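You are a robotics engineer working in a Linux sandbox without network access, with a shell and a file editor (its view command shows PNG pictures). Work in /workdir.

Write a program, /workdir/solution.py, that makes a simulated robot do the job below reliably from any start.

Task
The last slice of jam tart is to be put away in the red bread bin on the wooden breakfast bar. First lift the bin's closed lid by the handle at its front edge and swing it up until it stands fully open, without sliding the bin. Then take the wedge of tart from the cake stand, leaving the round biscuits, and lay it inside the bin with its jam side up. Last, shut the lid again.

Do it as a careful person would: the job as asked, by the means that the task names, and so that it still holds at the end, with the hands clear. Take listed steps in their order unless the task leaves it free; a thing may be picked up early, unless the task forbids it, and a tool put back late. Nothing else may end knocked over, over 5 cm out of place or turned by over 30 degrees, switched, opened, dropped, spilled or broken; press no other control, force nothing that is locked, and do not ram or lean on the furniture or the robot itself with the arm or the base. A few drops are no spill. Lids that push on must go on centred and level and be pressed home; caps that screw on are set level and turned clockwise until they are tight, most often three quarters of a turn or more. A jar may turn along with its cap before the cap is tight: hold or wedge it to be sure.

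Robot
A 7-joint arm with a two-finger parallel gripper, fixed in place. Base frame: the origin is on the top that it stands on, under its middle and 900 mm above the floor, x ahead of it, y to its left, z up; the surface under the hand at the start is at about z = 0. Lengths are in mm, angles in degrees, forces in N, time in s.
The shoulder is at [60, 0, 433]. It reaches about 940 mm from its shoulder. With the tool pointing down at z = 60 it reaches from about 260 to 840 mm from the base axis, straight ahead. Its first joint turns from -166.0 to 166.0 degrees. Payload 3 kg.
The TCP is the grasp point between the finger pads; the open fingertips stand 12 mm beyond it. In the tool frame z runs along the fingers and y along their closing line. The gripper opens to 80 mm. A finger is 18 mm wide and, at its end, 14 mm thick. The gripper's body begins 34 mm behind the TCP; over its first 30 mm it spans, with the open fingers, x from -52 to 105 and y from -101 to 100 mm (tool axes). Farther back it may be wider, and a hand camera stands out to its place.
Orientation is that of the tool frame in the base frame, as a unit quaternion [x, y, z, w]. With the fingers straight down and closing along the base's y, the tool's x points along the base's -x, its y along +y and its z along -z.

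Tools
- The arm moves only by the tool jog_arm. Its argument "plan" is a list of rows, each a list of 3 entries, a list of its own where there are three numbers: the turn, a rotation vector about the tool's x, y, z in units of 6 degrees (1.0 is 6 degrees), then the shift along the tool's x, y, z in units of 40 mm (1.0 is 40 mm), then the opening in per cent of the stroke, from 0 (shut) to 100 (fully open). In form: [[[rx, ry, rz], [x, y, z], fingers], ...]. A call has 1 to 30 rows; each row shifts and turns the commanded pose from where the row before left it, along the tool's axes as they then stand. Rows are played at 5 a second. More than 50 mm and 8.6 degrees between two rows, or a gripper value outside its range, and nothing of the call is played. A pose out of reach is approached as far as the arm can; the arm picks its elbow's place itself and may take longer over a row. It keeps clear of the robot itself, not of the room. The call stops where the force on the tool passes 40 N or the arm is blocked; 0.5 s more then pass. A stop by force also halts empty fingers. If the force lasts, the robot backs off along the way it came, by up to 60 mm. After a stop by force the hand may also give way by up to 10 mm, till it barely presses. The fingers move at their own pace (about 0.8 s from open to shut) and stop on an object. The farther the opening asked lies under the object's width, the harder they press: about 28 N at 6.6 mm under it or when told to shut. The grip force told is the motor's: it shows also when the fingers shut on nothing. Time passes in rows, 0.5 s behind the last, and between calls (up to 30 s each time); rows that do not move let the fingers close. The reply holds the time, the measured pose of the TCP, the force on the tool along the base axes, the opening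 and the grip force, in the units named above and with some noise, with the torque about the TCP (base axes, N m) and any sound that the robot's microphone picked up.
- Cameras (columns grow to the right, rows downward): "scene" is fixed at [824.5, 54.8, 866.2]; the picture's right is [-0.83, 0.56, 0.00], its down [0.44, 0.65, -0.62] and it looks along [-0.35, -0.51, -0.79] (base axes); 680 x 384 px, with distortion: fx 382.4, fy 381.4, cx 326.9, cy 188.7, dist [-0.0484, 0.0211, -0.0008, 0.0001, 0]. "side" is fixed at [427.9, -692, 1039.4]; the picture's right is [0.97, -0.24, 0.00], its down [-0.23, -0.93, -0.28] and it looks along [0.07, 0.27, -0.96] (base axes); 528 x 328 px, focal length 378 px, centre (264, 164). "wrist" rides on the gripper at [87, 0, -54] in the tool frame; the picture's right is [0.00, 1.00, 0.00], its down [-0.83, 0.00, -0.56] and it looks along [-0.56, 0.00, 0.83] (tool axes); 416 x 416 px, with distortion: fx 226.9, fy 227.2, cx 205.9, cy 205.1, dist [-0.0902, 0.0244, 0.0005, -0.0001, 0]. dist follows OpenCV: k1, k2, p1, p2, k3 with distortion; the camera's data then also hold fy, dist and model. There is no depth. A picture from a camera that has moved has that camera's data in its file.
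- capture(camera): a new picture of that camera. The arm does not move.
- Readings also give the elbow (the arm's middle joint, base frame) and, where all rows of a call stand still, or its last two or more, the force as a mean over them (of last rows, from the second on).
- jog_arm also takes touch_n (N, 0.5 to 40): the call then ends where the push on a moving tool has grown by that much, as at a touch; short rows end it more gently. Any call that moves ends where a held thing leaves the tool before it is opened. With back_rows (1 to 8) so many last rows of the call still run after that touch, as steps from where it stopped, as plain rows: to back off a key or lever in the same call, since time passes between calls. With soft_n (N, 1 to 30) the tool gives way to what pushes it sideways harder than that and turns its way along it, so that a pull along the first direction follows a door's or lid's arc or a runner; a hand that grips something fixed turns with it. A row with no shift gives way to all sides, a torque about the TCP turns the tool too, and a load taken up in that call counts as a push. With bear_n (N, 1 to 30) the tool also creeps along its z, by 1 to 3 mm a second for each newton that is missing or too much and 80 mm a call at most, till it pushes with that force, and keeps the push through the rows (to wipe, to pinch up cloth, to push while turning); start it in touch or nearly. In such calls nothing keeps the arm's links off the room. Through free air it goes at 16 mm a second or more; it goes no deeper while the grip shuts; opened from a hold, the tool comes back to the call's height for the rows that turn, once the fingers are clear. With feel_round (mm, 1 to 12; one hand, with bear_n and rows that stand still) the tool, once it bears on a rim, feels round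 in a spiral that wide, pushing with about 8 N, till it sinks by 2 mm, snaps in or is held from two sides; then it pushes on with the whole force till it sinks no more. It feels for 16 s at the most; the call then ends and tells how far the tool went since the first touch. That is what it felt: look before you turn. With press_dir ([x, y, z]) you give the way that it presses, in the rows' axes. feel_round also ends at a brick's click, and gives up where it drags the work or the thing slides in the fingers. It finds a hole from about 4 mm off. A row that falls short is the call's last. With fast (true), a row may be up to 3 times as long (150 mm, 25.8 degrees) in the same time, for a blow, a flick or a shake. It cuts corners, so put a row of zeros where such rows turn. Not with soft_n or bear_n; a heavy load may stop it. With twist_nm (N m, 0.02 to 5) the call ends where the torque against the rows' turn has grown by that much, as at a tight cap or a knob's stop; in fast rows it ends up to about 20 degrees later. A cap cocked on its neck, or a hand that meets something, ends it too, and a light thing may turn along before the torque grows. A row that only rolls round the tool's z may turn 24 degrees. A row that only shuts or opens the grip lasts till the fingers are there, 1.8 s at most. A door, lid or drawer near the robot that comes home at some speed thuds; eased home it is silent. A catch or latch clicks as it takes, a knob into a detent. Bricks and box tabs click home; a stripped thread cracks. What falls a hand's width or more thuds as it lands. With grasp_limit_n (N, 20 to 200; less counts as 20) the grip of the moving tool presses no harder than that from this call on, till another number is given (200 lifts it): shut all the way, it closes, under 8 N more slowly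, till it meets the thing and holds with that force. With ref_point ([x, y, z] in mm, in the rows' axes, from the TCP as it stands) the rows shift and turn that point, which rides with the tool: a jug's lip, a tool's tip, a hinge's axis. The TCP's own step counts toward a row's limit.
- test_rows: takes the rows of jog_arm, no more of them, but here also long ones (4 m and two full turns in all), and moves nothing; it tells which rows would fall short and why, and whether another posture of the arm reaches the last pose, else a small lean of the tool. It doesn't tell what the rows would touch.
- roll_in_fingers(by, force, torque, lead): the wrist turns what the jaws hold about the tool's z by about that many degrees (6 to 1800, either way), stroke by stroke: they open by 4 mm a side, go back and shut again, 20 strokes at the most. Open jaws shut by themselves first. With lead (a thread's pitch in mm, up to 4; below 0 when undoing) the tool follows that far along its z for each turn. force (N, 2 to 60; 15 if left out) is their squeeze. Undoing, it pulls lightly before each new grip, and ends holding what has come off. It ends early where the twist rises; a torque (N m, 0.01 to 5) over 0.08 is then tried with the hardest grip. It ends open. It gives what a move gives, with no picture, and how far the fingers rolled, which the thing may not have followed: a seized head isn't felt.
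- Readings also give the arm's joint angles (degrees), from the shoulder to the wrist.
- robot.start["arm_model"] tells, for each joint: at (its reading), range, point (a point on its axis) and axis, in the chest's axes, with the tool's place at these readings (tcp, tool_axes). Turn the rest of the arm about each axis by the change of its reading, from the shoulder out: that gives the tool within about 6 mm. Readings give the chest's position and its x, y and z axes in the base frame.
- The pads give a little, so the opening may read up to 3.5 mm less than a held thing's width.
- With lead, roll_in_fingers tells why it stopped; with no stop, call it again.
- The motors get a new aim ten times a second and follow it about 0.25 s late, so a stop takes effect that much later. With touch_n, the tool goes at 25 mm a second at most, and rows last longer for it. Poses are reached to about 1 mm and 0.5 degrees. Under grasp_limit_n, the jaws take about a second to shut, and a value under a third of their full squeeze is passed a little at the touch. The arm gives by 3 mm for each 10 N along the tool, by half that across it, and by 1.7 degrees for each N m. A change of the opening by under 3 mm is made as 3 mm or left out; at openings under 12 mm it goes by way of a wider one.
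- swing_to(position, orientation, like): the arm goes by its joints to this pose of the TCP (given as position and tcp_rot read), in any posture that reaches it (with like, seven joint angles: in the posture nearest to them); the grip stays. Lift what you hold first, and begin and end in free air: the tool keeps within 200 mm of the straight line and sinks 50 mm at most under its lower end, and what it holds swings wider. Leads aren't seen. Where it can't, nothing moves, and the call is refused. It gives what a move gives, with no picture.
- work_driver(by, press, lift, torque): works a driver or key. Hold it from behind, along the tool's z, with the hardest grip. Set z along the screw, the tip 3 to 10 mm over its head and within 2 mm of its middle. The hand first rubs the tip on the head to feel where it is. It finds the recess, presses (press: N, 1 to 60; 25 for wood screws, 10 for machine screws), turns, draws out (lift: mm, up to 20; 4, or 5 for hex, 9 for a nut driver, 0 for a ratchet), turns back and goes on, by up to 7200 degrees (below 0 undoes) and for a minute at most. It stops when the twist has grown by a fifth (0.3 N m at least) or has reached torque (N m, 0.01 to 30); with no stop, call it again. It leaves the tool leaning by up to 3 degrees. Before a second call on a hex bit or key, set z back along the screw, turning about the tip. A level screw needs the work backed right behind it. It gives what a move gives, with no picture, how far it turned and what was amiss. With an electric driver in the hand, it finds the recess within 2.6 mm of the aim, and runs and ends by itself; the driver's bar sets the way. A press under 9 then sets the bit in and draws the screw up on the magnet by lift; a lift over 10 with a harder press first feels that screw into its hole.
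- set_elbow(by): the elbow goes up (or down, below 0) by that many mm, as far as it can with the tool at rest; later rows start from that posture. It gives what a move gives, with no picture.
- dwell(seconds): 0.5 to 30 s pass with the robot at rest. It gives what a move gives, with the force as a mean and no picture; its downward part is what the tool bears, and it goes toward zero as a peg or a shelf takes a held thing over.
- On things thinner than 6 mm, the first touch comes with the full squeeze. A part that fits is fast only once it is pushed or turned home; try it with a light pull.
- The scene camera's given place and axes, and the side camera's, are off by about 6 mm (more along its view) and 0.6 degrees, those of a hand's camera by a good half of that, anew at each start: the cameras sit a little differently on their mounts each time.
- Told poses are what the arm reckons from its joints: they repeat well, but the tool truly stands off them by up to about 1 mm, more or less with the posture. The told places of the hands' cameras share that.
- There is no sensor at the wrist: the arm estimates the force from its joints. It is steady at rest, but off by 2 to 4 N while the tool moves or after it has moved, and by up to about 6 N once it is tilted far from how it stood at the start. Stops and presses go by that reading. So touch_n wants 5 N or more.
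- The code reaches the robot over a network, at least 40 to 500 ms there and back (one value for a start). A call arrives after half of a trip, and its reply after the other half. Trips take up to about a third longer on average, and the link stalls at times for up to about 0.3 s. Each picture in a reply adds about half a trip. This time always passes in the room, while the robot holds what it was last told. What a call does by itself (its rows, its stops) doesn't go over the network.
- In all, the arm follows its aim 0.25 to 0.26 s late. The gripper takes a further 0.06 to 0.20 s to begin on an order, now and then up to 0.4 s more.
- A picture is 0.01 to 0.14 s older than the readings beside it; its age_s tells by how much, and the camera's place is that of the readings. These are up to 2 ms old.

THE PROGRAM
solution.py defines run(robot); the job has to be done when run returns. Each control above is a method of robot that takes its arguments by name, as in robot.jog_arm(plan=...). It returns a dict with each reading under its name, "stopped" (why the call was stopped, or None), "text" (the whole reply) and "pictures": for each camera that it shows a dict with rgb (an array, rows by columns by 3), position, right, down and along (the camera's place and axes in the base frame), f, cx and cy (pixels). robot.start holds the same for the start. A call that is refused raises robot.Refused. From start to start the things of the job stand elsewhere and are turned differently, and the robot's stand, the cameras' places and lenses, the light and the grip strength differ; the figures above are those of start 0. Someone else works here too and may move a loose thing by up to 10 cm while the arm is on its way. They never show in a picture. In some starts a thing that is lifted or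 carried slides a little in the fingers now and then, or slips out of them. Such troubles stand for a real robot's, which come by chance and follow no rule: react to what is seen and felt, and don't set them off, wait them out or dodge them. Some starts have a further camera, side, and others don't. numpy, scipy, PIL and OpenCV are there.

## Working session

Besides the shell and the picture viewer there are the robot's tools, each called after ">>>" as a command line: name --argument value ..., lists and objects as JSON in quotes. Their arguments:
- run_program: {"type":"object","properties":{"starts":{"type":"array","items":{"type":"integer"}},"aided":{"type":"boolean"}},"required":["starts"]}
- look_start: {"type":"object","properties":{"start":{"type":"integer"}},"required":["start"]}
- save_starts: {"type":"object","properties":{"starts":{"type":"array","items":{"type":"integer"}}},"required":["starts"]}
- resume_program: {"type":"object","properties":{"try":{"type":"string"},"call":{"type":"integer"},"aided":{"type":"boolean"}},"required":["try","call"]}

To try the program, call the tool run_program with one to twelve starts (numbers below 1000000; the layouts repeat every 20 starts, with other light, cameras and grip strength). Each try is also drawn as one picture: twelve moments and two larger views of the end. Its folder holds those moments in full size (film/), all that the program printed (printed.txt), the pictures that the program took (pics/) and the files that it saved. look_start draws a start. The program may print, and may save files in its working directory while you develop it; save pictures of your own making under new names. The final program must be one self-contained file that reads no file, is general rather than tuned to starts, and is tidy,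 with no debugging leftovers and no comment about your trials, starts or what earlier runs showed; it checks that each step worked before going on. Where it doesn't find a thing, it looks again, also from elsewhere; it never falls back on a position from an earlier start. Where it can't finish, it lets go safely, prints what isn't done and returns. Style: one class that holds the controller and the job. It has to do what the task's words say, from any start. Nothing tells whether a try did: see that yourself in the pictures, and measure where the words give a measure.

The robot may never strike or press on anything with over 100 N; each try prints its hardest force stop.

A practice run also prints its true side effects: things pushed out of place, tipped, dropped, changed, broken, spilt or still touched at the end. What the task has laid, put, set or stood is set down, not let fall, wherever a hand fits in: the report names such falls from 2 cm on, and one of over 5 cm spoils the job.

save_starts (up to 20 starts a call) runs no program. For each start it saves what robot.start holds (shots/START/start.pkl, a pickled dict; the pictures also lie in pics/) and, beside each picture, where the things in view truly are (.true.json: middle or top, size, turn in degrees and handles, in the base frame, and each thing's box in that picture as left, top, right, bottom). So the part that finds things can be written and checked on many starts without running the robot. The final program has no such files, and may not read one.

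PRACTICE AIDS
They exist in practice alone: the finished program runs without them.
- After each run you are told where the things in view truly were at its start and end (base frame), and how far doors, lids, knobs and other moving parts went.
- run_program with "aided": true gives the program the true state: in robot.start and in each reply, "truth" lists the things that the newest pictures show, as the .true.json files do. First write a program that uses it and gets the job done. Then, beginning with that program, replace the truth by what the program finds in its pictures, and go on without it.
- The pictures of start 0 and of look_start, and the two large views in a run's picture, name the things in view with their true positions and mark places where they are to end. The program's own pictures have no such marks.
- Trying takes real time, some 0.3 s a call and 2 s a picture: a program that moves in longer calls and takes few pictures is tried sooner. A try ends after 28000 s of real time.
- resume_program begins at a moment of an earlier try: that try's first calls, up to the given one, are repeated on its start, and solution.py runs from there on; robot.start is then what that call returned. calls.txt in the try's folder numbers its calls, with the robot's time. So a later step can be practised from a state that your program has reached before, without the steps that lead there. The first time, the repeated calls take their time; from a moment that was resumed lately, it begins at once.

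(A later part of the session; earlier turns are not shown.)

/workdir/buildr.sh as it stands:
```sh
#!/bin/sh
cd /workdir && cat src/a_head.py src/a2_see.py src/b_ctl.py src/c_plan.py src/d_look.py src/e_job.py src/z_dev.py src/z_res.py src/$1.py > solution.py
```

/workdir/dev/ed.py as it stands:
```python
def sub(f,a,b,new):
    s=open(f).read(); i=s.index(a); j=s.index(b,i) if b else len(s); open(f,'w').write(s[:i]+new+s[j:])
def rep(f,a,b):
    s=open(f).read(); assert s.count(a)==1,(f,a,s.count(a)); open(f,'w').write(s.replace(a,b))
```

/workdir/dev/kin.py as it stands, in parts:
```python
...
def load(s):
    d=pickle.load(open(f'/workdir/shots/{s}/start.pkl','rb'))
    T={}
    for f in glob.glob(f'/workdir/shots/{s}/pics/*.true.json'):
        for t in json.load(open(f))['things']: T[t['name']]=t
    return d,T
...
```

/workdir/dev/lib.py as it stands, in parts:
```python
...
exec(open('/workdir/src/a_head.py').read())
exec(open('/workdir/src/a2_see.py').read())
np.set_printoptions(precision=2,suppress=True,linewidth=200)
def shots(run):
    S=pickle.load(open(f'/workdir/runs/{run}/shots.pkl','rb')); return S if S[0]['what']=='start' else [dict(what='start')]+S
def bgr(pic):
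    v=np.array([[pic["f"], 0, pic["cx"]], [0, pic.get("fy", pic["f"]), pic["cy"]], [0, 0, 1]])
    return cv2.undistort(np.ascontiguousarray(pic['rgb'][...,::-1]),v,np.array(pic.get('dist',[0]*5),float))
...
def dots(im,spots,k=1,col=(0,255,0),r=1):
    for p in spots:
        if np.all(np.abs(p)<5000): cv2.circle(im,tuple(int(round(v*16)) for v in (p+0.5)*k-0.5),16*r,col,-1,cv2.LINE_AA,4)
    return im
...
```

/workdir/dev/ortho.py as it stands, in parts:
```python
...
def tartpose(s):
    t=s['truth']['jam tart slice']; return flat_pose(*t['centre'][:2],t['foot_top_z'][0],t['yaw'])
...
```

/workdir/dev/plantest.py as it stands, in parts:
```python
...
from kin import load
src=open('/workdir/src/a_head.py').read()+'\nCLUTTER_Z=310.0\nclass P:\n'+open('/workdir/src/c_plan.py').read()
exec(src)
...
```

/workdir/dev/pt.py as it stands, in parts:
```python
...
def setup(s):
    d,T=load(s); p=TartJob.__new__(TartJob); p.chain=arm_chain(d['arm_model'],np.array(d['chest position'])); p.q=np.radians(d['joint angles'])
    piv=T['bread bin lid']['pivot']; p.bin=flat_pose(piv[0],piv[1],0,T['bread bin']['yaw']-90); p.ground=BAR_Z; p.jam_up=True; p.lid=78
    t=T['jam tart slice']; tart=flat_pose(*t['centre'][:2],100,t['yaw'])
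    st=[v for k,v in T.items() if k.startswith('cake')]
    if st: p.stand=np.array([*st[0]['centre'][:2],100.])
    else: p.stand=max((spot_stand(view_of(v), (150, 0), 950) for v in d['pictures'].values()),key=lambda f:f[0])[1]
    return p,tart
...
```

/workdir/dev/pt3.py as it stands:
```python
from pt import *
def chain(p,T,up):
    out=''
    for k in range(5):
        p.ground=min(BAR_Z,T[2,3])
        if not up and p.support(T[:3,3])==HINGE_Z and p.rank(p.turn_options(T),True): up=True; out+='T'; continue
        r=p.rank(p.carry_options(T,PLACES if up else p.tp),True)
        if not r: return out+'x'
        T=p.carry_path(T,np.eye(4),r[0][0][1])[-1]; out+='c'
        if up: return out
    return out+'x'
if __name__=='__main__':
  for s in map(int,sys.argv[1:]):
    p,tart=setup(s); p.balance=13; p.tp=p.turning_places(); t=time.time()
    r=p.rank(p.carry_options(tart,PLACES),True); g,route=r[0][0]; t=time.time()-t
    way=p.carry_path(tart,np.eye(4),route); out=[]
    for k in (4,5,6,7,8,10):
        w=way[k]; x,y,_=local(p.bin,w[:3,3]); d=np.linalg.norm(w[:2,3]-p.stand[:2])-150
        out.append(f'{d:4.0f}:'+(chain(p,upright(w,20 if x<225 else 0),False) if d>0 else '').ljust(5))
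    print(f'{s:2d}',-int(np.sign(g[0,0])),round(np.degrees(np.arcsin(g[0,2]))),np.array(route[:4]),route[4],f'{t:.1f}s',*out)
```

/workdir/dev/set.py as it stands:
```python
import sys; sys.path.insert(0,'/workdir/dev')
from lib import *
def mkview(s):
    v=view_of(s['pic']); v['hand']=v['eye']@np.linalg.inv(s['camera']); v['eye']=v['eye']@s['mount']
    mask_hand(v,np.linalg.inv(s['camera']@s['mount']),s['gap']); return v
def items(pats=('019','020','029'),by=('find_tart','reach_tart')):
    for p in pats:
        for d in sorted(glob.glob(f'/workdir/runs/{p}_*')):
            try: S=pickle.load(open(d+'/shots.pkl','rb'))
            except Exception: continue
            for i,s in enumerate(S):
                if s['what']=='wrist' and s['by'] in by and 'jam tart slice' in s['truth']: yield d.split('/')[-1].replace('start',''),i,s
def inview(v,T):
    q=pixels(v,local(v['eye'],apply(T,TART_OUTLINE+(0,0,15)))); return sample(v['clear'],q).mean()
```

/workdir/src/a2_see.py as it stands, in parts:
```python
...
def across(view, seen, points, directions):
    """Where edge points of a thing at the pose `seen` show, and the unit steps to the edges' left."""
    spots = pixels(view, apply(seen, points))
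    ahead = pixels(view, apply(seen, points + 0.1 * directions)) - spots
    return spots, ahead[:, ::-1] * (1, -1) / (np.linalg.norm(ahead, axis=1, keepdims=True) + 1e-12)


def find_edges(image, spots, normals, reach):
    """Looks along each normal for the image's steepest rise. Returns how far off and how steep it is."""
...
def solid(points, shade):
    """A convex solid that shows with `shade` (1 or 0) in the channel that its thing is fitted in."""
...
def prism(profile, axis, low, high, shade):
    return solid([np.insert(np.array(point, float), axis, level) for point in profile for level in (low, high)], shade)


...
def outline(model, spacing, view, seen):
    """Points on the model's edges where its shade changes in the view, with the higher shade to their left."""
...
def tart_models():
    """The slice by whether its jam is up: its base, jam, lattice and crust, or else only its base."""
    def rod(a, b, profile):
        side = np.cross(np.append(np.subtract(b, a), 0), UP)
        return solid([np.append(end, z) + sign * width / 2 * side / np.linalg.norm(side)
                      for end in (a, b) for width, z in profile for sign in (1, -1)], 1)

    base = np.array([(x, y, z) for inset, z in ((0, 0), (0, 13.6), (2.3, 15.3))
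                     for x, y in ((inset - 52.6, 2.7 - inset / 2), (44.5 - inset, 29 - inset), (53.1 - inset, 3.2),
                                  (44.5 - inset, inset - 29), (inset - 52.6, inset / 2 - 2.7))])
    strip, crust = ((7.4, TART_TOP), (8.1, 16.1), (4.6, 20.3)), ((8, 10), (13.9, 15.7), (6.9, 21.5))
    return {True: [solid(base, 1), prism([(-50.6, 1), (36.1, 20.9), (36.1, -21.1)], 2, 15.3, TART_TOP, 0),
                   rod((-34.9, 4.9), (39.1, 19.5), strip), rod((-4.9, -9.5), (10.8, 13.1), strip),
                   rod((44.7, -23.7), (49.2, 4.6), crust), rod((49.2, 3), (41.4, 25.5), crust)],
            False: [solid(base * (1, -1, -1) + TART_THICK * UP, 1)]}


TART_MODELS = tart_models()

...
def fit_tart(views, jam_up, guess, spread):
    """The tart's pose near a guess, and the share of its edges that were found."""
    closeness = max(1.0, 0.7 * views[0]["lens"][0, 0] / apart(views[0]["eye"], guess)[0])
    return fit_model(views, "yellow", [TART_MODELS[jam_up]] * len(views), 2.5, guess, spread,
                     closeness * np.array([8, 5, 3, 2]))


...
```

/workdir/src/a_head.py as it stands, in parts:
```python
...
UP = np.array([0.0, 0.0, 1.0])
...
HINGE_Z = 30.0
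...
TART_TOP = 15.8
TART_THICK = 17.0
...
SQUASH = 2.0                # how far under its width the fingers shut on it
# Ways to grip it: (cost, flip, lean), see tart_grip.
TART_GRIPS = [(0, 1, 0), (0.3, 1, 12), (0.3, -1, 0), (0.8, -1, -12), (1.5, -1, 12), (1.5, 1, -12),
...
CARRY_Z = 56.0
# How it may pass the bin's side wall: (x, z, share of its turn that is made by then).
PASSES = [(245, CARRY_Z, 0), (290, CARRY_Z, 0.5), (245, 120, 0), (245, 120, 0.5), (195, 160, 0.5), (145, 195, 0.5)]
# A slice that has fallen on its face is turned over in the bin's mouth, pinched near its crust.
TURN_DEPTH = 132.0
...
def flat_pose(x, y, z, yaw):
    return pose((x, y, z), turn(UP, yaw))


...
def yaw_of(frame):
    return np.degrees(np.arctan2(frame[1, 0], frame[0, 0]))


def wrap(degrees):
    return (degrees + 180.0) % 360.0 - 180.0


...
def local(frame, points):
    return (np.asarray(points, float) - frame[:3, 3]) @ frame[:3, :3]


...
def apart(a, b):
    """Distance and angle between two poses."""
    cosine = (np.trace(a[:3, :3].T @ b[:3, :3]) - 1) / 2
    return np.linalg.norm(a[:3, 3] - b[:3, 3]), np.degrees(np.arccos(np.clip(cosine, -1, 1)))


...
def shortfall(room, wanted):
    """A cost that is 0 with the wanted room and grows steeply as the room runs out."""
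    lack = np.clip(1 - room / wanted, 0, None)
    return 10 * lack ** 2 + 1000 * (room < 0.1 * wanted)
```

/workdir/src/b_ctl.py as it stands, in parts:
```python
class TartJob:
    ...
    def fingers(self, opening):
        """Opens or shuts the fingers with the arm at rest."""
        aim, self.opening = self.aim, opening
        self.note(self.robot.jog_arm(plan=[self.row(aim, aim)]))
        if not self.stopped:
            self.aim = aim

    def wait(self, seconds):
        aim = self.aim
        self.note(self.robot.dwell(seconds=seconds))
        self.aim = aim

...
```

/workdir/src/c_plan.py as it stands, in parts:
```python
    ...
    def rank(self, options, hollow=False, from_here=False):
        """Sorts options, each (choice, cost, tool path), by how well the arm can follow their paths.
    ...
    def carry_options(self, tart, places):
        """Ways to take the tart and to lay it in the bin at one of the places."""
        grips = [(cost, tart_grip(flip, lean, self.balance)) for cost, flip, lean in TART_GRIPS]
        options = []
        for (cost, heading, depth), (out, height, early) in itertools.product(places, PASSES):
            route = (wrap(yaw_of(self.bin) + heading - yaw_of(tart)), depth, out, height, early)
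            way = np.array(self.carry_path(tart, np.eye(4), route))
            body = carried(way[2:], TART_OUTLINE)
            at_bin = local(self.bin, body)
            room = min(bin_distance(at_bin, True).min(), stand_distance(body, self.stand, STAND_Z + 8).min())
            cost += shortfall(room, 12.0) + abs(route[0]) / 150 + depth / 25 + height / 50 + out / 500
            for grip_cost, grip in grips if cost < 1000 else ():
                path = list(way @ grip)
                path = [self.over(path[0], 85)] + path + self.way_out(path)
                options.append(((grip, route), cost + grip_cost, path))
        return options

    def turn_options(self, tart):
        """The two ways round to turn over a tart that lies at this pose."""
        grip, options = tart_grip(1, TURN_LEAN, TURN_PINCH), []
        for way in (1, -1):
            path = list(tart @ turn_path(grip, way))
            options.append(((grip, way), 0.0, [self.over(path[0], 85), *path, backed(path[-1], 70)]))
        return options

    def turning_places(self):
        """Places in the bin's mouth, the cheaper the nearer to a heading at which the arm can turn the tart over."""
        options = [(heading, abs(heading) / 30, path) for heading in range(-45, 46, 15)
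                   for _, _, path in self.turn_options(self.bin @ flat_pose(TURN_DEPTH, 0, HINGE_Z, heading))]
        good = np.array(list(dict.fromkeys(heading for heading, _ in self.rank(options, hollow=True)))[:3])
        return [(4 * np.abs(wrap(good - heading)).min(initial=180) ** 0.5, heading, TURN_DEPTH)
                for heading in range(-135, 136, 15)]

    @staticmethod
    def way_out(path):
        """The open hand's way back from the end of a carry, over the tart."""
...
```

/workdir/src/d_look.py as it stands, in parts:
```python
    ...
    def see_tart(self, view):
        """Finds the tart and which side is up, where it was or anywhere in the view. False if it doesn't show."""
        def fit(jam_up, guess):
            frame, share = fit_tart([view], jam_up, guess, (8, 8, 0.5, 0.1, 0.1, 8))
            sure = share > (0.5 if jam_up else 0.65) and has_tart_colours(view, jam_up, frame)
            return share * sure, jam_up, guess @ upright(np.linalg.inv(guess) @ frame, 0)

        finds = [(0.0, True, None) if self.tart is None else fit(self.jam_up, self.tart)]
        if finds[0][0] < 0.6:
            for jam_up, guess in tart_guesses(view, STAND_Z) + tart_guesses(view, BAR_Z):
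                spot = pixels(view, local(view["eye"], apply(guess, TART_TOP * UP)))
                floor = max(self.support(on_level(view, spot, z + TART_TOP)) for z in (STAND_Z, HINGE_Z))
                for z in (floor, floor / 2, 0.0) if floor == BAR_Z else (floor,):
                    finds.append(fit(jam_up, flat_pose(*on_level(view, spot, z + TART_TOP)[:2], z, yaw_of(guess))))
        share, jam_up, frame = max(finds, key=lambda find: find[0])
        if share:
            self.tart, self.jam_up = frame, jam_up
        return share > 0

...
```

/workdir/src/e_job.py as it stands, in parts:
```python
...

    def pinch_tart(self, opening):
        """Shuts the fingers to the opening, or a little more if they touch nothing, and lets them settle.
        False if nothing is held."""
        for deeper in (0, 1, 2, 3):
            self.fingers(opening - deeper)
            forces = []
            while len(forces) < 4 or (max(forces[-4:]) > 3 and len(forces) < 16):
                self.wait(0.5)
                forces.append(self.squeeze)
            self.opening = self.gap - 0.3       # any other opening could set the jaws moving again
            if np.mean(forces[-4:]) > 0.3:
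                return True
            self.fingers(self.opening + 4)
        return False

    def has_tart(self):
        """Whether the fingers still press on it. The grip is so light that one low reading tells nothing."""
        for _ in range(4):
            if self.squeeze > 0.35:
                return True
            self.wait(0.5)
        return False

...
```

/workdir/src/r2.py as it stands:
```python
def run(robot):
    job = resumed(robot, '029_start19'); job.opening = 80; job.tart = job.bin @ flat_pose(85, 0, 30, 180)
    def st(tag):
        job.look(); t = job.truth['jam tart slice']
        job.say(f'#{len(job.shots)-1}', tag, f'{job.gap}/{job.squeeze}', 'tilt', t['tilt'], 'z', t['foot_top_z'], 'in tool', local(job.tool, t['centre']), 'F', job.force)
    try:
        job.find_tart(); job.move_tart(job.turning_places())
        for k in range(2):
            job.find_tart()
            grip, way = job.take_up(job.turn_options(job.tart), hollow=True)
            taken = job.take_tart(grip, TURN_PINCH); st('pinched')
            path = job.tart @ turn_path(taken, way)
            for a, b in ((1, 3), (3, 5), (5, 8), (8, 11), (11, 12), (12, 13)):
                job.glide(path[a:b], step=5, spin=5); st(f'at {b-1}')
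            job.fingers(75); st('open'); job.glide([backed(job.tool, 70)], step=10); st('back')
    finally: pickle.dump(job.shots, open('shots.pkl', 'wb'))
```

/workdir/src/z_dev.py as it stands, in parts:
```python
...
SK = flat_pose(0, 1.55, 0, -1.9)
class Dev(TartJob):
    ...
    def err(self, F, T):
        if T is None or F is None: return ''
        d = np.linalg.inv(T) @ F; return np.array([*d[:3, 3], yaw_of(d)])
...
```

```bash
cd /workdir && python3 - <<'E'
exec(open('dev/ed.py').read())
f='src/a_head.py'
sub(f,"# How it may pass",'# A slice that has fallen','''# How it may pass the bin's side wall, best low and wide: (cost, x, z, share of its turn that is made by then).
PASSES = [(0, 245, CARRY_Z, 0), (0.3, 290, CARRY_Z, 0.5), (1, 285, 120, 0.6), (1.5, 285, 120, 0),
          (4, 245, 120, 0.5), (4.5, 245, 120, 0), (8, 195, 160, 0.5), (10, 145, 195, 0.5)]
''')
f='src/c_plan.py'
rep(f,'''(out, height, early) in itertools.product(places, PASSES):
            route = (wrap(yaw_of(self.bin) + heading - yaw_of(tart)), depth, out, height, early)''','''(toll, *passing) in itertools.product(places, PASSES):
            route = (wrap(yaw_of(self.bin) + heading - yaw_of(tart)), depth, *passing)''')
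rep(f,'shortfall(room, 12.0) + abs(route[0]) / 150 + depth / 25 + height / 50 + out / 500','toll + shortfall(room, 12.0) + abs(route[0]) / 150 + depth / 25')
E
cd dev; export OMP_NUM_THREADS=1; python3 pt3.py 0 1 2 3 4 5 6 7 8 9 > /tmp/a.txt & cd /workdir/dev; python3 pt3.py 10 11 12 13 14 15 16 17 18 19 >/tmp/b.txt; wait; cat /tmp/a.txt /tmp/b.txt
```

```text
 0 1 12 [ 85.  85. 285. 120.] 0.6 2.0s  -18:        18:x       55:x       84:cTc    117:cTc    188:cTc  
 1 1 12 [ 79.  85. 285. 120.] 0.6 1.7s   64:cTc    133:cTc    202:cTc    231:cTc    261:cTc    328:cTc  
 2 -1 32 [ 28. 105. 285. 120.] 0.6 1.6s   19:x       65:cTc    111:cTc    137:cTc    165:cTc    230:cTc  
 3 1 12 [ 89.  85. 285. 120.] 0.6 2.0s   27:x       78:cTc    129:cTc    159:cTc    191:cTc    260:cTc  
 4 1 12 [ 78.  85. 285. 120.] 0.6 1.9s   46:x      104:cTc    161:cTc    188:cTc    217:cTc    282:cTc  
 5 1 12 [ 78.  85. 285. 120.] 0.6 1.7s   74:ccTc   145:cTc    217:cTc    244:cTc    274:cTc    339:cTc  
 6 1 12 [ 78.  85. 285. 120.] 0.6 1.9s   30:x       85:cTc    141:cTc    167:cTc    196:cTc    260:cTc  
 7 1 12 [ 48. 105. 285. 120.] 0.6 2.4s   39:x       95:cTc    151:cTc    177:cTc    205:cTc    268:cTc  
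 8 -1 -12 [ 86.  85. 285. 120.] 0.6 1.8s   87:cTc    149:cTc    211:cTc    235:cTc    262:cTc    321:cTc  
 9 1 12 [ 80.  85. 285. 120.] 0.6 2.0s   48:ccTc   104:cTc    161:cTc    182:cTc    206:cTc    263:cTc  
10 1 12 [ 48. 105. 285. 120.] 0.6 2.2s   33:x       89:cTc    145:cTc    171:cTc    200:cTc    265:cTc  
11 1 12 [103. 105. 285. 120.] 0.6 1.5s    4:x       53:cccccx  102:cTc    127:x      155:x      220:x    
12 1 12 [108. 105. 285. 120.] 0.6 1.6s   50:cccccx  107:cTc    163:cTc    188:cTc    216:cTc    278:cTc  
13 1 12 [ 73.  85. 285. 120.] 0.6 1.5s   18:x       68:cccccx  119:cTc    142:cTc    168:cTc    229:cTc  
14 1 12 [ 71.  85. 285. 120.] 0.6 2.0s   44:x       98:ccTc   152:cTc    168:cTc    188:cTc    238:cTc  
15 1 12 [ 80.  85. 285. 120.] 0.6 1.9s   35:x       89:cTc    144:cTc    168:cTc    195:cTc    257:cTc  
16 1 12 [106. 105. 285. 120.] 0.6 1.6s    7:x       54:cccccx  102:cTc    126:cTc    153:cTc    216:cTc  
17 1 12 [ 48. 105. 285. 120.] 0.6 2.0s   35:x       90:cTc    147:cTc    173:cTc    202:cTc    266:cTc  
18 1 12 [ 82.  85. 285. 120.] 0.6 1.7s   27:x       83:cTc    139:cTc    168:cTc    200:cTc    268:cTc  
19 1 12 [108. 105. 285. 120.] 0.6 1.7s  -12:        30:x       71:cTc     93:cTc    119:cTc    181:cTc  
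```

```bash
cd /workdir/dev && cat > pt5.py <<'E'
from pt import *
for s in map(int,sys.argv[1:]):
    p,tart=setup(s); p.balance=13; tp=p.turning_places(); out=[]
    for h,d in [(0,132),(15,132),(30,132),(45,132),(60,132),(120,132),(135,132),(150,105),(180,85),(-135,132),(-45,132),(-30,132),(0,85)]:
        T=p.bin@flat_pose(d,0,30,h)
        if p.rank(p.turn_options(T),True): out.append(f'{h}:T'); continue
        r=p.rank(p.carry_options(T,tp),True)
        out.append(f'{h}:{wrap(h+r[0][0][1][0]):.0f}' if r else f'{h}:x')
    print(s,[h for c,h,d in tp if c==0],*out)
E
export OMP_NUM_THREADS=1; python3 pt5.py 11 12 19 > /tmp/a.txt & cd /workdir/dev; python3 pt5.py 13 16 3 >/tmp/b.txt; wait; cat /tmp/a.txt /tmp/b.txt
```

```text
11 [15, 30, 45] 0:15 15:T 30:T 45:T 60:T 120:15 135:x 150:x 180:x -135:-105 -45:x -30:x 0:x
12 [-30, -15, 0] 0:T 15:T 30:T 45:-0 60:T 120:-120 135:-135 150:-135 180:-135 -135:-135 -45:T -30:T 0:0
19 [0, 15, 30] 0:T 15:T 30:T 45:T 60:T 120:120 135:135 150:120 180:-15 -135:0 -45:0 -30:T 0:0
13 [0, 15, 30] 0:T 15:T 30:T 45:T 60:T 120:120 135:135 150:120 180:-15 -135:0 -45:0 -30:T 0:0
16 [-15, 15, 30] 0:T 15:T 30:T 45:T 60:T 120:120 135:135 150:-135 180:-15 -135:-15 -45:-15 -30:T 0:-15
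3 [-45, -30, 30] 0:30 15:30 30:T 45:T 60:T 120:15 135:15 150:15 180:-15 -135:-15 -45:T -30:T 0:30
```

```bash
cd /workdir && python3 - <<'E'
exec(open('dev/ed.py').read())
f='src/c_plan.py'
sub(f,'    def turning_places','    @staticmethod\n    def way_out','''    def turning_places(self):
        """Places at which the arm can turn the tart over and, as a last resort, one to take a new grip at."""
        options = [(heading, abs(heading) / 30, path) for heading in range(-45, 46, 15)
                   for _, _, path in self.turn_options(self.bin @ flat_pose(TURN_DEPTH, 0, HINGE_Z, heading))]
        headings = dict.fromkeys(heading for heading, _ in self.rank(options, hollow=True))
        return [(2 * order, heading, TURN_DEPTH) for order, heading in enumerate(headings)] + [(40, 180, 115)]

''')
E
cd dev; export OMP_NUM_THREADS=1; python3 pt3.py 0 2 5 9 11 > /tmp/a.txt & cd /workdir/dev; python3 pt3.py 12 13 14 16 19 >/tmp/b.txt; wait; cat /tmp/a.txt /tmp/b.txt; cd ..; sed -i 's/job.find_tart(); job.move_tart(job.turning_places())/job.find_tart(); assert job.move_tart(job.turning_places()[:-1] + [(9, -15, 132)]); job.find_tart(); job.rank(job.turn_options(job.tart), True) or job.move_tart(job.turning_places())/' src/r2.py; ./buildr.sh r2
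```

```text
 0 1 12 [ 85.  85. 285. 120.] 0.6 1.9s  -18:        18:x       55:x       84:cTc    117:cTc    188:cTc  
 2 -1 32 [ 28. 105. 285. 120.] 0.6 1.6s   19:x       65:cTc    111:cTc    137:cTc    165:cTc    230:cTc  
 5 1 12 [ 78.  85. 285. 120.] 0.6 2.0s   74:ccTc   145:cTc    217:cTc    244:cTc    274:cTc    339:cTc  
 9 1 12 [ 80.  85. 285. 120.] 0.6 1.9s   48:ccTc   104:cTc    161:cTc    182:cTc    206:cTc    263:cTc  
11 1 12 [103. 105. 285. 120.] 0.6 1.7s    4:x       53:x      102:cTc    127:x      155:x      220:x    
12 1 12 [108. 105. 285. 120.] 0.6 1.7s   50:cccccx  107:cTc    163:cTc    188:cTc    216:cTc    278:cTc  
13 1 12 [ 73.  85. 285. 120.] 0.6 2.0s   18:x       68:ccTc   119:cTc    142:cTc    168:cTc    229:cTc  
14 1 12 [ 71.  85. 285. 120.] 0.6 1.8s   44:x       98:ccTc   152:cTc    168:cTc    188:cTc    238:cTc  
16 1 12 [106. 105. 285. 120.] 0.6 1.7s    7:x       54:ccTc   102:cTc    126:cTc    153:cTc    216:cTc  
19 1 12 [108. 105. 285. 120.] 0.6 1.8s  -12:        30:x       71:cTc     93:cTc    119:cTc    181:cTc  
```

>>> resume_program --try "029_start19" --call 60 --aided true

```text
start 19: the program crashed; ended at 151 s after 34 calls; force stops 0; side effects: none; picture: runs/032_start19/film.png
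truly, at the start (base frame, mm): bread bin lid middle [277.0, -325.0, 136.0], turned to -0.0 degrees (shut 0.0, open 78.0); jam tart slice middle [259.0, -713.0, 109.0], turned -74.0 degrees; bread bin middle [343.0, -320.0, 113.0], turned -86.0 degrees; grater presser middle [-203.0, -738.0, 196.0], turned to -0.0 degrees (shut 0.0, open 120.0); calculator key 7 middle [-57.0, -504.0, 16.0], slid to -0.0 (shut 0.0, open 3.0); calculator key 4 middle [-80.0, -509.0, 16.0], slid to -0.0 (shut 0.0, open 3.0); calculator key 1 middle [-104.0, -514.0, 16.0], slid to -0.0 (shut 0.0, open 3.0); calculator clear key middle [-128.0, -520.0, 16.0], slid to -0.0 (shut 0.0, open 3.0); calculator key 8 middle [-51.0, -527.0, 16.0], slid to -0.0 (shut 0.0, open 3.0); calculator key 5 middle [-75.0, -532.0, 16.0], slid to -0.0 (shut 0.0, open 3.0); calculator key 2 middle [-99.0, -538.0, 16.0], slid to -0.0 (shut 0.0, open 3.0); calculator key 0 middle [-123.0, -543.0, 16.0], slid to -0.0 (shut 0.0, open 3.0); walnut middle [-192.0, -298.0, 21.0], turned 10.0 degrees; calculator key 9 middle [-46.0, -551.0, 16.0], slid to -0.0 (shut 0.0, open 3.0); calculator key 6 middle [-70.0, -556.0, 16.0], slid to -0.0 (shut 0.0, open 3.0); calculator key 3 middle [-94.0, -561.0, 16.0], slid to -0.0 (shut 0.0, open 3.0)
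truly, at the end (base frame, mm): bread bin lid middle [467.0, -310.0, 160.0], turned to 78.0 degrees (shut 0.0, open 78.0); jam tart slice middle [303.0, -325.0, 39.0], turned 6.0 degrees; bread bin top [352.0, -319.0, 30.0], turned -86.0 degrees; bread bin middle [343.0, -319.0, 113.0], turned -86.0 degrees; dipped biscuit middle [305.0, -630.0, 106.0], turned -106.0 degrees; dipped biscuit middle [331.0, -648.0, 117.0], turned -105.0 degrees; chocolate chip biscuit middle [322.0, -688.0, 106.0], turned -105.0 degrees; cake stand middle [302.0, -691.0, 63.0], turned -86.0 degrees; calculator key 7 middle [-57.0, -504.0, 16.0], slid to -0.0 (shut 0.0, open 3.0); calculator key 8 middle [-51.0, -527.0, 16.0], slid to -0.0 (shut 0.0, open 3.0); cocoa biscuit middle [360.0, -737.0, 106.0], turned -106.0 degrees; calculator key 9 middle [-46.0, -551.0, 16.0], slid to -0.0 (shut 0.0, open 3.0); calculator divide key middle [-41.0, -574.0, 16.0], slid to -0.0 (shut 0.0, open 3.0); calculator key 4 middle [-80.0, -509.0, 16.0], slid to -0.0 (shut 0.0, open 3.0); calculator middle [-62.0, -542.0, 7.0], turned -78.0 degrees; calculator key 5 middle [-75.0, -532.0, 16.0], slid to -0.0 (shut 0.0, open 3.0)
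truly, parts that move: bread bin lid turns from 0 (shut) to 78 (open) degrees: -0 at the start, -0 to 78 on the way, 78 at the end; grater presser turns from 0 (shut) to 120 (open) degrees: -0 at the start, -0 to -0 on the way, -0 at the end; calculator key 7 slides from 0 (shut) to 3 (open) mm: -0 at the start, -0 to -0 on the way, -0 at the end; calculator key 4 slides from 0 (shut) to 3 (open) mm: -0 at the start, -0 to -0 on the way, -0 at the end; calculator key 1 slides from 0 (shut) to 3 (open) mm: -0 at the start, -0 to -0 on the way, -0 at the end; calculator clear key slides from 0 (shut) to 3 (open) mm: -0 at the start, -0 to -0 on the way, -0 at the end; calculator key 8 slides from 0 (shut) to 3 (open) mm: -0 at the start, -0 to -0 on the way, -0 at the end; calculator key 5 slides from 0 (shut) to 3 (open) mm: -0 at the start, -0 to -0 on the way, -0 at the end
Traceback (most recent call last):
  File "solution.py", line 1458, in run
    job.find_tart(); assert job.move_tart(job.turning_places()[:-1] + [(9, -15, 132)]); job.find_tart(); job.rank(job.turn_options(job.tart), True) or job.move_tart(job.turning_places())
                            ~~~~~~~~~~~~~^^^^^^^^^^^^^^^^^^^^^^^^^^^^^^^^^^^^^^^^^^^^^
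AssertionError
```

```bash
cd /workdir && cut -c1-150 runs/032_start19/log.txt
```

```text
107 #0 tart True sh 0.94 up d [-0.9 -1.4  0.   0.1] err [-1.2 -0.8 -0.5 -0. ]
111 grip 1.0 12 [180. 132. 245.  56.   0.]
111 #1 tart True sh 0.96 up d [-1.3 -0.   0.  -0.3] err [-2.5 -0.9 -0.5 -0.3]
114 #2 tart True sh 0.89 up d [-0.6  0.   0.  -0. ] err [-3.1 -0.8 -0.5 -0.4]
116 #3 tart True sh 0.82 up d [0.6 0.  0.  0.1] err [-2.5 -0.8 -0.5 -0.3]
120 #4 held 0 0.0 m 0.88 49.6/0.0 tilt 0 slid [-2.5 -0.8 -0.5 -0.3]
120 reach True
130    stop: stopped in row 1: the held thing left the tool; th F [-2.4  0.8 -0.6]
135 pinch True W 40.7 asked 39.7 hand [ 1.5 -0.  15. ] [40.7] 41.0/1.0 40.8/0.1 40.8/0.3 40.8/0.4 40.8/0.2 [44.5] 44.8/0.1 [39.7] 39.8/0.5 40.0/0.2 40
142 LOST at [ 302.5 -323.5   65.5]
148 LOST at [ 302.5 -323.5   65.5]
```

```bash
cd /workdir && grep pinch runs/032_start19/log.txt | cut -c50-; cat > dev/ev12.py <<'E'
from set import *
import collections,os
def data():
    D=[]
    for name,i,s in items(('019','020','029','032')):
        t=s['truth']['jam tart slice']
        if t['tilt']>2 or name in('019_7','019_5','019_3','020_3'): continue
        T=tartpose(s)@SK; v=mkview(s)
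        if inview(v,T)<0.99 or s['tool'][2,3]<T[2,3]+25: continue
        e=local(T,v['eye'][:3,3]); h=s['tool'][2,3]-T[2,3]
        D.append((('plate' if T[2,3]>90 else 'bin','far' if s['by']=='find_tart' else 'h90' if h>85 else 'h50' if h>50 else 'h23','' if s['by']=='find_tart' else 'crust' if e[0]>0 else 'tip'),name,i,v,T,s))
    return D
if __name__=='__main__':
  R=collections.defaultdict(list)
  for g,name,i,v,T,s in data():
    row=[]
    for c in (v['yellow'],v['tint'],v['tint']-v['red']/2):
        F,sh=fit_tart([dict(v,yellow=c)],True,T,(8,8,.5,.1,.1,8)); row+=list(err(F,T)[[0,1]])
    R[g].append(row)
  for g in sorted(R): A=np.array(R[g]); print(*g,len(A),'mean',A.mean(0),'sd',A.std(0))
E
cd dev; python3 ev12.py
```

```text
15. ] [40.7] 41.0/1.0 40.8/0.1 40.8/0.3 40.8/0.4 40.8/0.2 [44.5] 44.8/0.1 [39.7] 39.8/0.5 40.0/0.2 40.0/0.4 40.0/1.0 40.0/0.7
bin far  22 mean [-0.63 -0.61 -0.39 -0.64 -1.67 -0.77] sd [1.21 0.82 2.79 1.27 1.41 1.24]
bin h23 crust 1 mean [0.12 1.47 1.5  1.51 0.87 1.53] sd [0. 0. 0. 0. 0. 0.]
bin h23 tip 1 mean [-2.51 -0.84 -5.1  -0.89 -3.54 -0.84] sd [0. 0. 0. 0. 0. 0.]
bin h50 crust 1 mean [0.24 1.81 1.42 1.78 0.96 1.72] sd [0. 0. 0. 0. 0. 0.]
bin h50 tip 1 mean [-3.08 -0.83 -1.22 -0.44 -3.19 -0.97] sd [0. 0. 0. 0. 0. 0.]
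bin h90 crust 1 mean [0.71 1.88 0.29 2.21 1.06 1.98] sd [0. 0. 0. 0. 0. 0.]
bin h90 tip 1 mean [-2.53 -0.88  0.45 -0.18 -0.59 -0.46] sd [0. 0. 0. 0. 0. 0.]
plate far  36 mean [-0.4  -0.16  0.12 -0.28  0.07 -0.22] sd [1.09 0.88 1.24 0.87 1.23 0.86]
plate h23 crust 14 mean [ 0.39 -0.6   0.23 -0.45  0.22 -0.47] sd [1.01 0.37 1.07 0.49 1.08 0.48]
plate h23 tip 16 mean [-1.72 -0.15  0.2  -0.48  0.17 -0.48] sd [0.56 0.47 0.77 0.53 0.79 0.52]
plate h50 crust 16 mean [ 0.47 -0.32  0.38 -0.32  0.39 -0.33] sd [0.81 0.51 0.88 0.57 0.87 0.55]
plate h50 tip 17 mean [-1.14 -0.22  0.53 -0.49  0.48 -0.48] sd [0.53 0.51 0.42 0.49 0.39 0.49]
plate h90 crust 16 mean [ 0.41 -0.24  0.29 -0.15  0.32 -0.18] sd [0.71 0.43 0.93 0.5  0.87 0.48]
plate h90 tip 17 mean [-0.47 -0.38  0.31 -0.57  0.28 -0.57] sd [0.45 0.55 0.37 0.53 0.37 0.54]
```

```bash
cd /workdir && cat > dev/ev13.py <<'E'
from set import *
ims=[]
for a in sys.argv[1:]:
    r,st,i=a.split(':'); s=pickle.load(open(f'/workdir/runs/{r}_start{st}/shots.pkl','rb'))[int(i)]; v=mkview(s)
    up=s['truth']['jam tart slice']['tilt']<90
    T=tartpose(s)@(SK if up else flat_pose(0,-1.55,0,1.9)); seen=np.linalg.inv(v['eye'])@T; k=2
    P,D=outline(TART_MODELS[up],2.5,v,seen); sp,n=across(v,seen,P,D); off,st_=find_edges(v['yellow'],sp,n,6)
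    im=cv2.resize(bgr(s['pic']),None,fx=k,fy=k,interpolation=cv2.INTER_CUBIC); dots(im,sp,k,(255,128,0)); dots(im,sp+off[:,None]*n,k,(0,255,0))
    ims.append(im[20:700,270:570])
cv2.imwrite('/tmp/v.png',np.hstack(ims))
E
cd dev; python3 ev13.py 032:19:2 032:19:3 029:19:8 029:19:9
```

```text
(no output)
```

View /tmp/v.png

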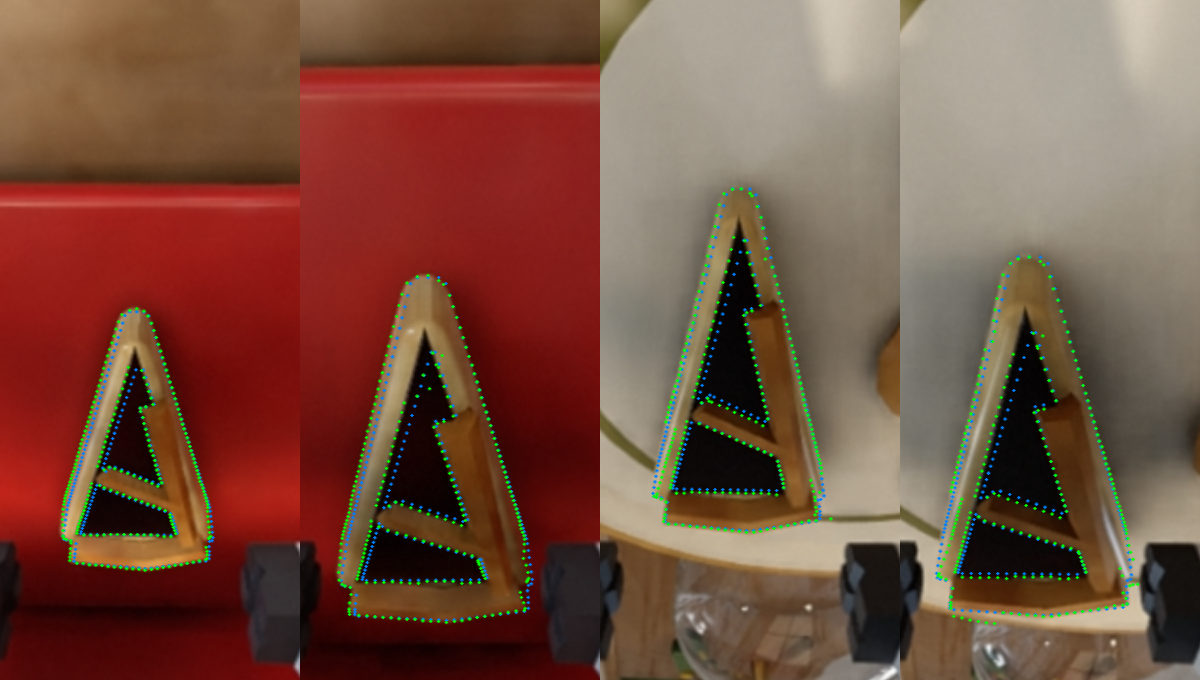

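```bash
cd /workdir && cat > dev/shape2.py <<'E'
from ev12 import *
from scipy.spatial import cKDTree
P0=dict(tx=-52.6,ty=2.7,cx=44.5,cy=29,mx=53.1,my=3.2,jx=-50.6,jy=1,jl=20.9,jr=-21.1,sw0=7.4,sw1=8.1,sw2=4.6,sz=20.3,cw0=8,cw1=13.9,cw2=6.9,cz=21.5,
 a0x=-34.9,a0y=4.9,a1y=19.5,b0x=-4.9,b0y=-9.5,b1x=10.8,c0x=44.7,c0y=-23.7,cmx=49.2,c1x=41.4,c1y=25.5)
K=list(P0); x0=np.array([P0[k] for k in K],float)
def model(x):
    p=dict(zip(K,x)); g=p.get
    def rod(a, b, profile):
        side = np.cross(np.append(np.subtract(b, a), 0), UP)
        return solid([np.append(end, z) + sign * width / 2 * side / np.linalg.norm(side) for end in (a, b) for width, z in profile for sign in (1, -1)], 1)
    base=[(x_,y,z) for i,z in((0,0),(0,13.6),(1.5,15.3)) for x_,y in((i+g('tx'),g('ty')-i/2),(g('cx')-i,g('cy')-i),(g('mx')-i,g('my')),(g('cx')-i,i-g('cy')),(i+g('tx'),i/2-g('ty')))]
    strip,crust=((g('sw0'),TART_TOP),(g('sw1'),17.5),(g('sw2'),g('sz'))),((g('cw0'),10),(g('cw1'),15.7),(g('cw2'),g('cz')))
    return [solid(base,1),prism([(g('jx'),g('jy')),(37,g('jl')),(38.5,g('jr'))],2,15.3,TART_TOP,0),rod((g('a0x'),g('a0y')),(39.1,g('a1y')),strip),rod((g('b0x'),g('b0y')),(g('b1x'),13.1),strip),
      rod((g('c0x'),g('c0y')),(g('cmx'),4.6),crust),rod((g('cmx'),3),(g('c1x'),g('c1y')),crust)]
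D=[d for d in data() if d[0][1]!='far' or d[0][0]=='bin']; F=[d[4] for d in D]; x=x0.copy()
def pts(M,v,T):
    seen=np.linalg.inv(v['eye'])@T; return across(v,seen,*outline(M,2.0,v,seen))
def res(M,v,T,f,fn):
    sp,n=pts(M,v,T); j=cKDTree(np.hstack([sp,n*15])).query(np.hstack([f,fn*15]))[1]; return ((sp[j]-f)*n[j]).sum(1)
for it in range(4):
    M=model(x); Ms=[model(x+0.3*e) for e in np.eye(len(x))]; H=np.eye(len(x))*20; g=20*(x-x0); rs=[]; keep=[]
    for k,d in enumerate(D):
        v=d[3]; sp,n=pts(M,v,F[k]); sc=227/apart(v['eye'],F[k])[0]; off,st=find_edges(v['yellow'],sp,n,max(2,round(2.5*sc))); f=sp+off[:,None]*n
        r=res(M,v,F[k],f,n); w=(st>0.03)/(1+(r/sc/0.7)**2)/sc**2
        J=np.stack([np.clip((res(m,v,F[k],f,n)-r)/0.3,-1.5*sc,1.5*sc) for m in Ms],1); B=np.stack([(res(M,v,F[k]@flat_pose(*(0.1*e)),f,n)-r)/0.1 for e in np.eye(4)[[0,1,3]]],1).clip(-2*sc,2*sc)
        C=np.linalg.inv(B.T*w@B+np.eye(3)*3); gb=B.T*w@r+3*err(F[k],d[4])[[0,1,3]]; A=J.T*w@B
        H+=J.T*w@J-A@C@A.T; g+=J.T*w@r-A@C@gb; rs.append(np.median(abs(r))/sc); keep.append((C,gb,A))
    dx=-np.linalg.solve(H,g); x+=dx
    for k,(C,gb,A) in enumerate(keep): e=-C@(gb+A.T@dx); F[k]=F[k]@flat_pose(e[0],e[1],0,e[2])
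    print(it,np.mean(rs))
print({k:round(float(a),1) for k,a in zip(K,x)})
E
cd dev; time OMP_NUM_THREADS=1 python3 shape2.py
```

```text
0 0.7676079692869507
1 0.38596096626968956
2 0.3102539354759982
3 0.29082157350090665
{'tx': -52.4, 'ty': 3.2, 'cx': 44.3, 'cy': 28.9, 'mx': 54.2, 'my': 3.9, 'jx': -52.8, 'jy': 0.4, 'jl': 21.3, 'jr': -22.3, 'sw0': 6.7, 'sw1': 7.1, 'sw2': 4.5, 'sz': 19.8, 'cw0': 8.0, 'cw1': 14.6, 'cw2': 7.3, 'cz': 21.6, 'a0x': -34.3, 'a0y': 5.0, 'a1y': 19.5, 'b0x': -4.3, 'b0y': -9.3, 'b1x': 11.4, 'c0x': 44.9, 'c0y': -23.7, 'cmx': 49.3, 'c1x': 41.5, 'c1y': 25.4}
real	0m57.644s
user	0m56.744s
sys	0m0.802s
```

```bash
cd /workdir && python3 - <<'E'
exec(open('dev/ed.py').read())
sub('src/a2_see.py','    base = np.array([(x, y, z) for inset','TART_MODELS = ','''    base = np.array([(x, y, z) for inset, z in ((0, 0), (0, 13.6), (1.5, 15.3))
                     for x, y in ((inset - 52.4, 3.2 - inset / 2), (44.3 - inset, 28.9 - inset), (54.2 - inset, 3.9),
                                  (44.3 - inset, inset - 28.9), (inset - 52.4, inset / 2 - 3.2))])
    strip, crust = ((6.7, TART_TOP), (7.1, 17.5), (4.5, 19.8)), ((8, 10), (14.6, 15.7), (7.3, 21.6))
    return {True: [solid(base, 1), prism([(-52.8, 0.4), (37, 21.3), (38.5, -22.3)], 2, 15.3, TART_TOP, 0),
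                   rod((-34.3, 5), (39.1, 19.5), strip), rod((-4.3, -9.3), (11.4, 13.1), strip),
                   rod((44.9, -23.7), (49.3, 4.6), crust), rod((49.3, 3), (41.5, 25.4), crust)],
            False: [solid(base * (1, -1, -1) + TART_THICK * UP, 1)]}


''')
E
cd dev; sed -i "s/for c in (v\['yellow'\],v\['tint'\],v\['tint'\]-v\['red'\]\/2):/for c in (v['yellow'],):/; s/row+=list(err(F,T)\[\[0,1\]\])/row+=list(err(F,T)[[0,1,3]])+[sh]/; s/True,T,(8/True,T@flat_pose(*np.random.normal(0,2,2),0,np.random.normal(0,2)),(8/; s/'sd',A.std(0))/'sd',A.std(0),'min',A.min(0))/" ev12.py; python3 ev12.py
```

```text
bin far  22 mean [-0.57 -0.4  -0.1   0.96] sd [1.19 0.8  0.4  0.03] min [-2.59 -2.4  -0.86  0.87]
bin h23 crust 1 mean [-0.4   1.92 -0.82  0.93] sd [0. 0. 0. 0.] min [-0.4   1.92 -0.82  0.93]
bin h23 tip 1 mean [-1.31 -0.8  -0.33  0.96] sd [0. 0. 0. 0.] min [-1.31 -0.8  -0.33  0.96]
bin h50 crust 1 mean [-0.57  1.97 -0.85  0.94] sd [0. 0. 0. 0.] min [-0.57  1.97 -0.85  0.94]
bin h50 tip 1 mean [-1.57 -0.77 -0.38  0.97] sd [0. 0. 0. 0.] min [-1.57 -0.77 -0.38  0.97]
bin h90 crust 1 mean [-0.21  2.   -0.92  0.92] sd [0. 0. 0. 0.] min [-0.21  2.   -0.92  0.92]
bin h90 tip 1 mean [-1.5  -0.71 -0.48  0.97] sd [0. 0. 0. 0.] min [-1.5  -0.71 -0.48  0.97]
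plate far  36 mean [-0.42  0.03 -0.24  0.93] sd [1.15 0.83 0.35 0.04] min [-3.07 -2.   -0.98  0.82]
plate h23 crust 14 mean [-0.12 -0.29 -0.22  0.87] sd [0.91 0.48 0.31 0.04] min [-1.97 -1.22 -0.68  0.78]
plate h23 tip 16 mean [-0.68 -0.09 -0.2   0.9 ] sd [0.49 0.45 0.34 0.03] min [-1.58 -1.09 -0.7   0.85]
plate h50 crust 16 mean [-0.22 -0.22 -0.25  0.89] sd [0.97 0.54 0.31 0.05] min [-2.13 -1.08 -0.72  0.76]
plate h50 tip 17 mean [-0.25 -0.19 -0.27  0.93] sd [0.36 0.47 0.36 0.03] min [-0.89 -1.25 -0.83  0.85]
plate h90 crust 16 mean [-0.14 -0.08 -0.24  0.91] sd [0.87 0.45 0.32 0.04] min [-1.9  -0.93 -0.75  0.78]
plate h90 tip 17 mean [-0.01 -0.29 -0.31  0.94] sd [0.4  0.53 0.35 0.03] min [-0.81 -1.53 -0.9   0.86]
```

```bash
cd /workdir && python3 - <<'E'
exec(open('dev/ed.py').read())
sub('src/e_job.py','    def pinch_tart','    def has_tart','''    def pinch_tart(self, opening):
        """Shuts the fingers to the opening and lets them settle; if they hardly press, it tries a little deeper.
        False if nothing is held."""
        for _ in range(4):
            self.fingers(opening)
            forces = []
            while len(forces) < 5 or (max(forces[-5:]) > 3 and len(forces) < 16):
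                self.wait(0.5)
                forces.append(self.squeeze)
            self.opening = self.gap - 0.3       # any other opening could set the jaws moving again
            force = np.mean(forces[-5:])
            if force > 0.6 * PINCH_FORCE:
                return True
            opening -= (PINCH_FORCE - force) / TART_STIFFNESS
            self.fingers(self.opening + 4)
        return False

''')
rep('src/a_head.py','''# Ways to grip it''','''PINCH_FORCE = 1.2
TART_STIFFNESS = 1.0        # N for each mm
# Ways to grip it''')
f='src/d_look.py'
rep(f,'share > (0.5 if jam_up else 0.65) and','share > 0.6 and')
rep(f,'if finds[0][0] < 0.6:','if finds[0][0] < 0.7:')
E
sed -i 's/assert job.move_tart/job.move_tart/' src/r2.py; ./buildr.sh r2
```

```text
(no output)
```

>>> resume_program --try "029_start19" --call 60 --aided true

```text
start 19: the program ran to its end; ended at 338 s after 156 calls; force stops 0; side effects: tart slice tipped; picture: runs/033_start19/film.png
truly, at the start (base frame, mm): bread bin lid middle [277.0, -325.0, 136.0], turned to -0.0 degrees (shut 0.0, open 78.0); jam tart slice middle [259.0, -713.0, 109.0], turned -74.0 degrees; bread bin middle [343.0, -320.0, 113.0], turned -86.0 degrees; grater presser middle [-203.0, -738.0, 196.0], turned to -0.0 degrees (shut 0.0, open 120.0); calculator key 7 middle [-57.0, -504.0, 16.0], slid to -0.0 (shut 0.0, open 3.0); calculator key 4 middle [-80.0, -509.0, 16.0], slid to -0.0 (shut 0.0, open 3.0); calculator key 1 middle [-104.0, -514.0, 16.0], slid to -0.0 (shut 0.0, open 3.0); calculator clear key middle [-128.0, -520.0, 16.0], slid to -0.0 (shut 0.0, open 3.0); calculator key 8 middle [-51.0, -527.0, 16.0], slid to -0.0 (shut 0.0, open 3.0); calculator key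 5 middle [-75.0, -532.0, 16.0], slid to -0.0 (shut 0.0, open 3.0); calculator key 2 middle [-99.0, -538.0, 16.0], slid to -0.0 (shut 0.0, open 3.0); calculator key 0 middle [-123.0, -543.0, 16.0], slid to -0.0 (shut 0.0, open 3.0); walnut middle [-192.0, -298.0, 21.0], turned 10.0 degrees; calculator key 9 middle [-46.0, -551.0, 16.0], slid to -0.0 (shut 0.0, open 3.0); calculator key 6 middle [-70.0, -556.0, 16.0], slid to -0.0 (shut 0.0, open 3.0); calculator key 3 middle [-94.0, -561.0, 16.0], slid to -0.0 (shut 0.0, open 3.0)
truly, at the end (base frame, mm): bread bin lid middle [467.0, -310.0, 160.0], turned to 78.0 degrees (shut 0.0, open 78.0); jam tart slice middle [259.0, -315.0, 39.0], turned 174.0 degrees; bread bin middle [343.0, -319.0, 113.0], turned -86.0 degrees; dipped biscuit middle [305.0, -630.0, 106.0], turned -106.0 degrees; calculator key 7 middle [-57.0, -504.0, 16.0], slid to -0.0 (shut 0.0, open 3.0); calculator key 8 middle [-51.0, -527.0, 16.0], slid to -0.0 (shut 0.0, open 3.0); calculator key 9 middle [-46.0, -551.0, 16.0], slid to -0.0 (shut 0.0, open 3.0); calculator key 4 middle [-80.0, -509.0, 16.0], slid to -0.0 (shut 0.0, open 3.0); dipped biscuit middle [331.0, -648.0, 117.0], turned -105.0 degrees; calculator middle [-62.0, -542.0, 7.0], turned -78.0 degrees; calculator key 5 middle [-75.0, -532.0, 16.0], slid to -0.0 (shut 0.0, open 3.0); calculator divide key middle [-41.0, -574.0, 16.0], slid to -0.0 (shut 0.0, open 3.0); calculator key 6 middle [-70.0, -556.0, 16.0], slid to -0.0 (shut 0.0, open 3.0); calculator key 1 middle [-104.0, -514.0, 16.0], slid to -0.0 (shut 0.0, open 3.0); calculator key 2 middle [-99.0, -538.0, 16.0], slid to -0.0 (shut 0.0, open 3.0); calculator times key middle [-65.0, -579.0, 16.0], slid to -0.0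 (shut 0.0, open 3.0)
truly, parts that move: bread bin lid turns from 0 (shut) to 78 (open) degrees: -0 at the start, -0 to 78 on the way, 78 at the end; grater presser turns from 0 (shut) to 120 (open) degrees: -0 at the start, -0 to -0 on the way, -0 at the end; calculator key 7 slides from 0 (shut) to 3 (open) mm: -0 at the start, -0 to -0 on the way, -0 at the end; calculator key 4 slides from 0 (shut) to 3 (open) mm: -0 at the start, -0 to -0 on the way, -0 at the end; calculator key 1 slides from 0 (shut) to 3 (open) mm: -0 at the start, -0 to -0 on the way, -0 at the end; calculator clear key slides from 0 (shut) to 3 (open) mm: -0 at the start, -0 to -0 on the way, -0 at the end; calculator key 8 slides from 0 (shut) to 3 (open) mm: -0 at the start, -0 to -0 on the way, -0 at the end; calculator key 5 slides from 0 (shut) to 3 (open) mm: -0 at the start, -0 to -0 on the way, -0 at the end
```

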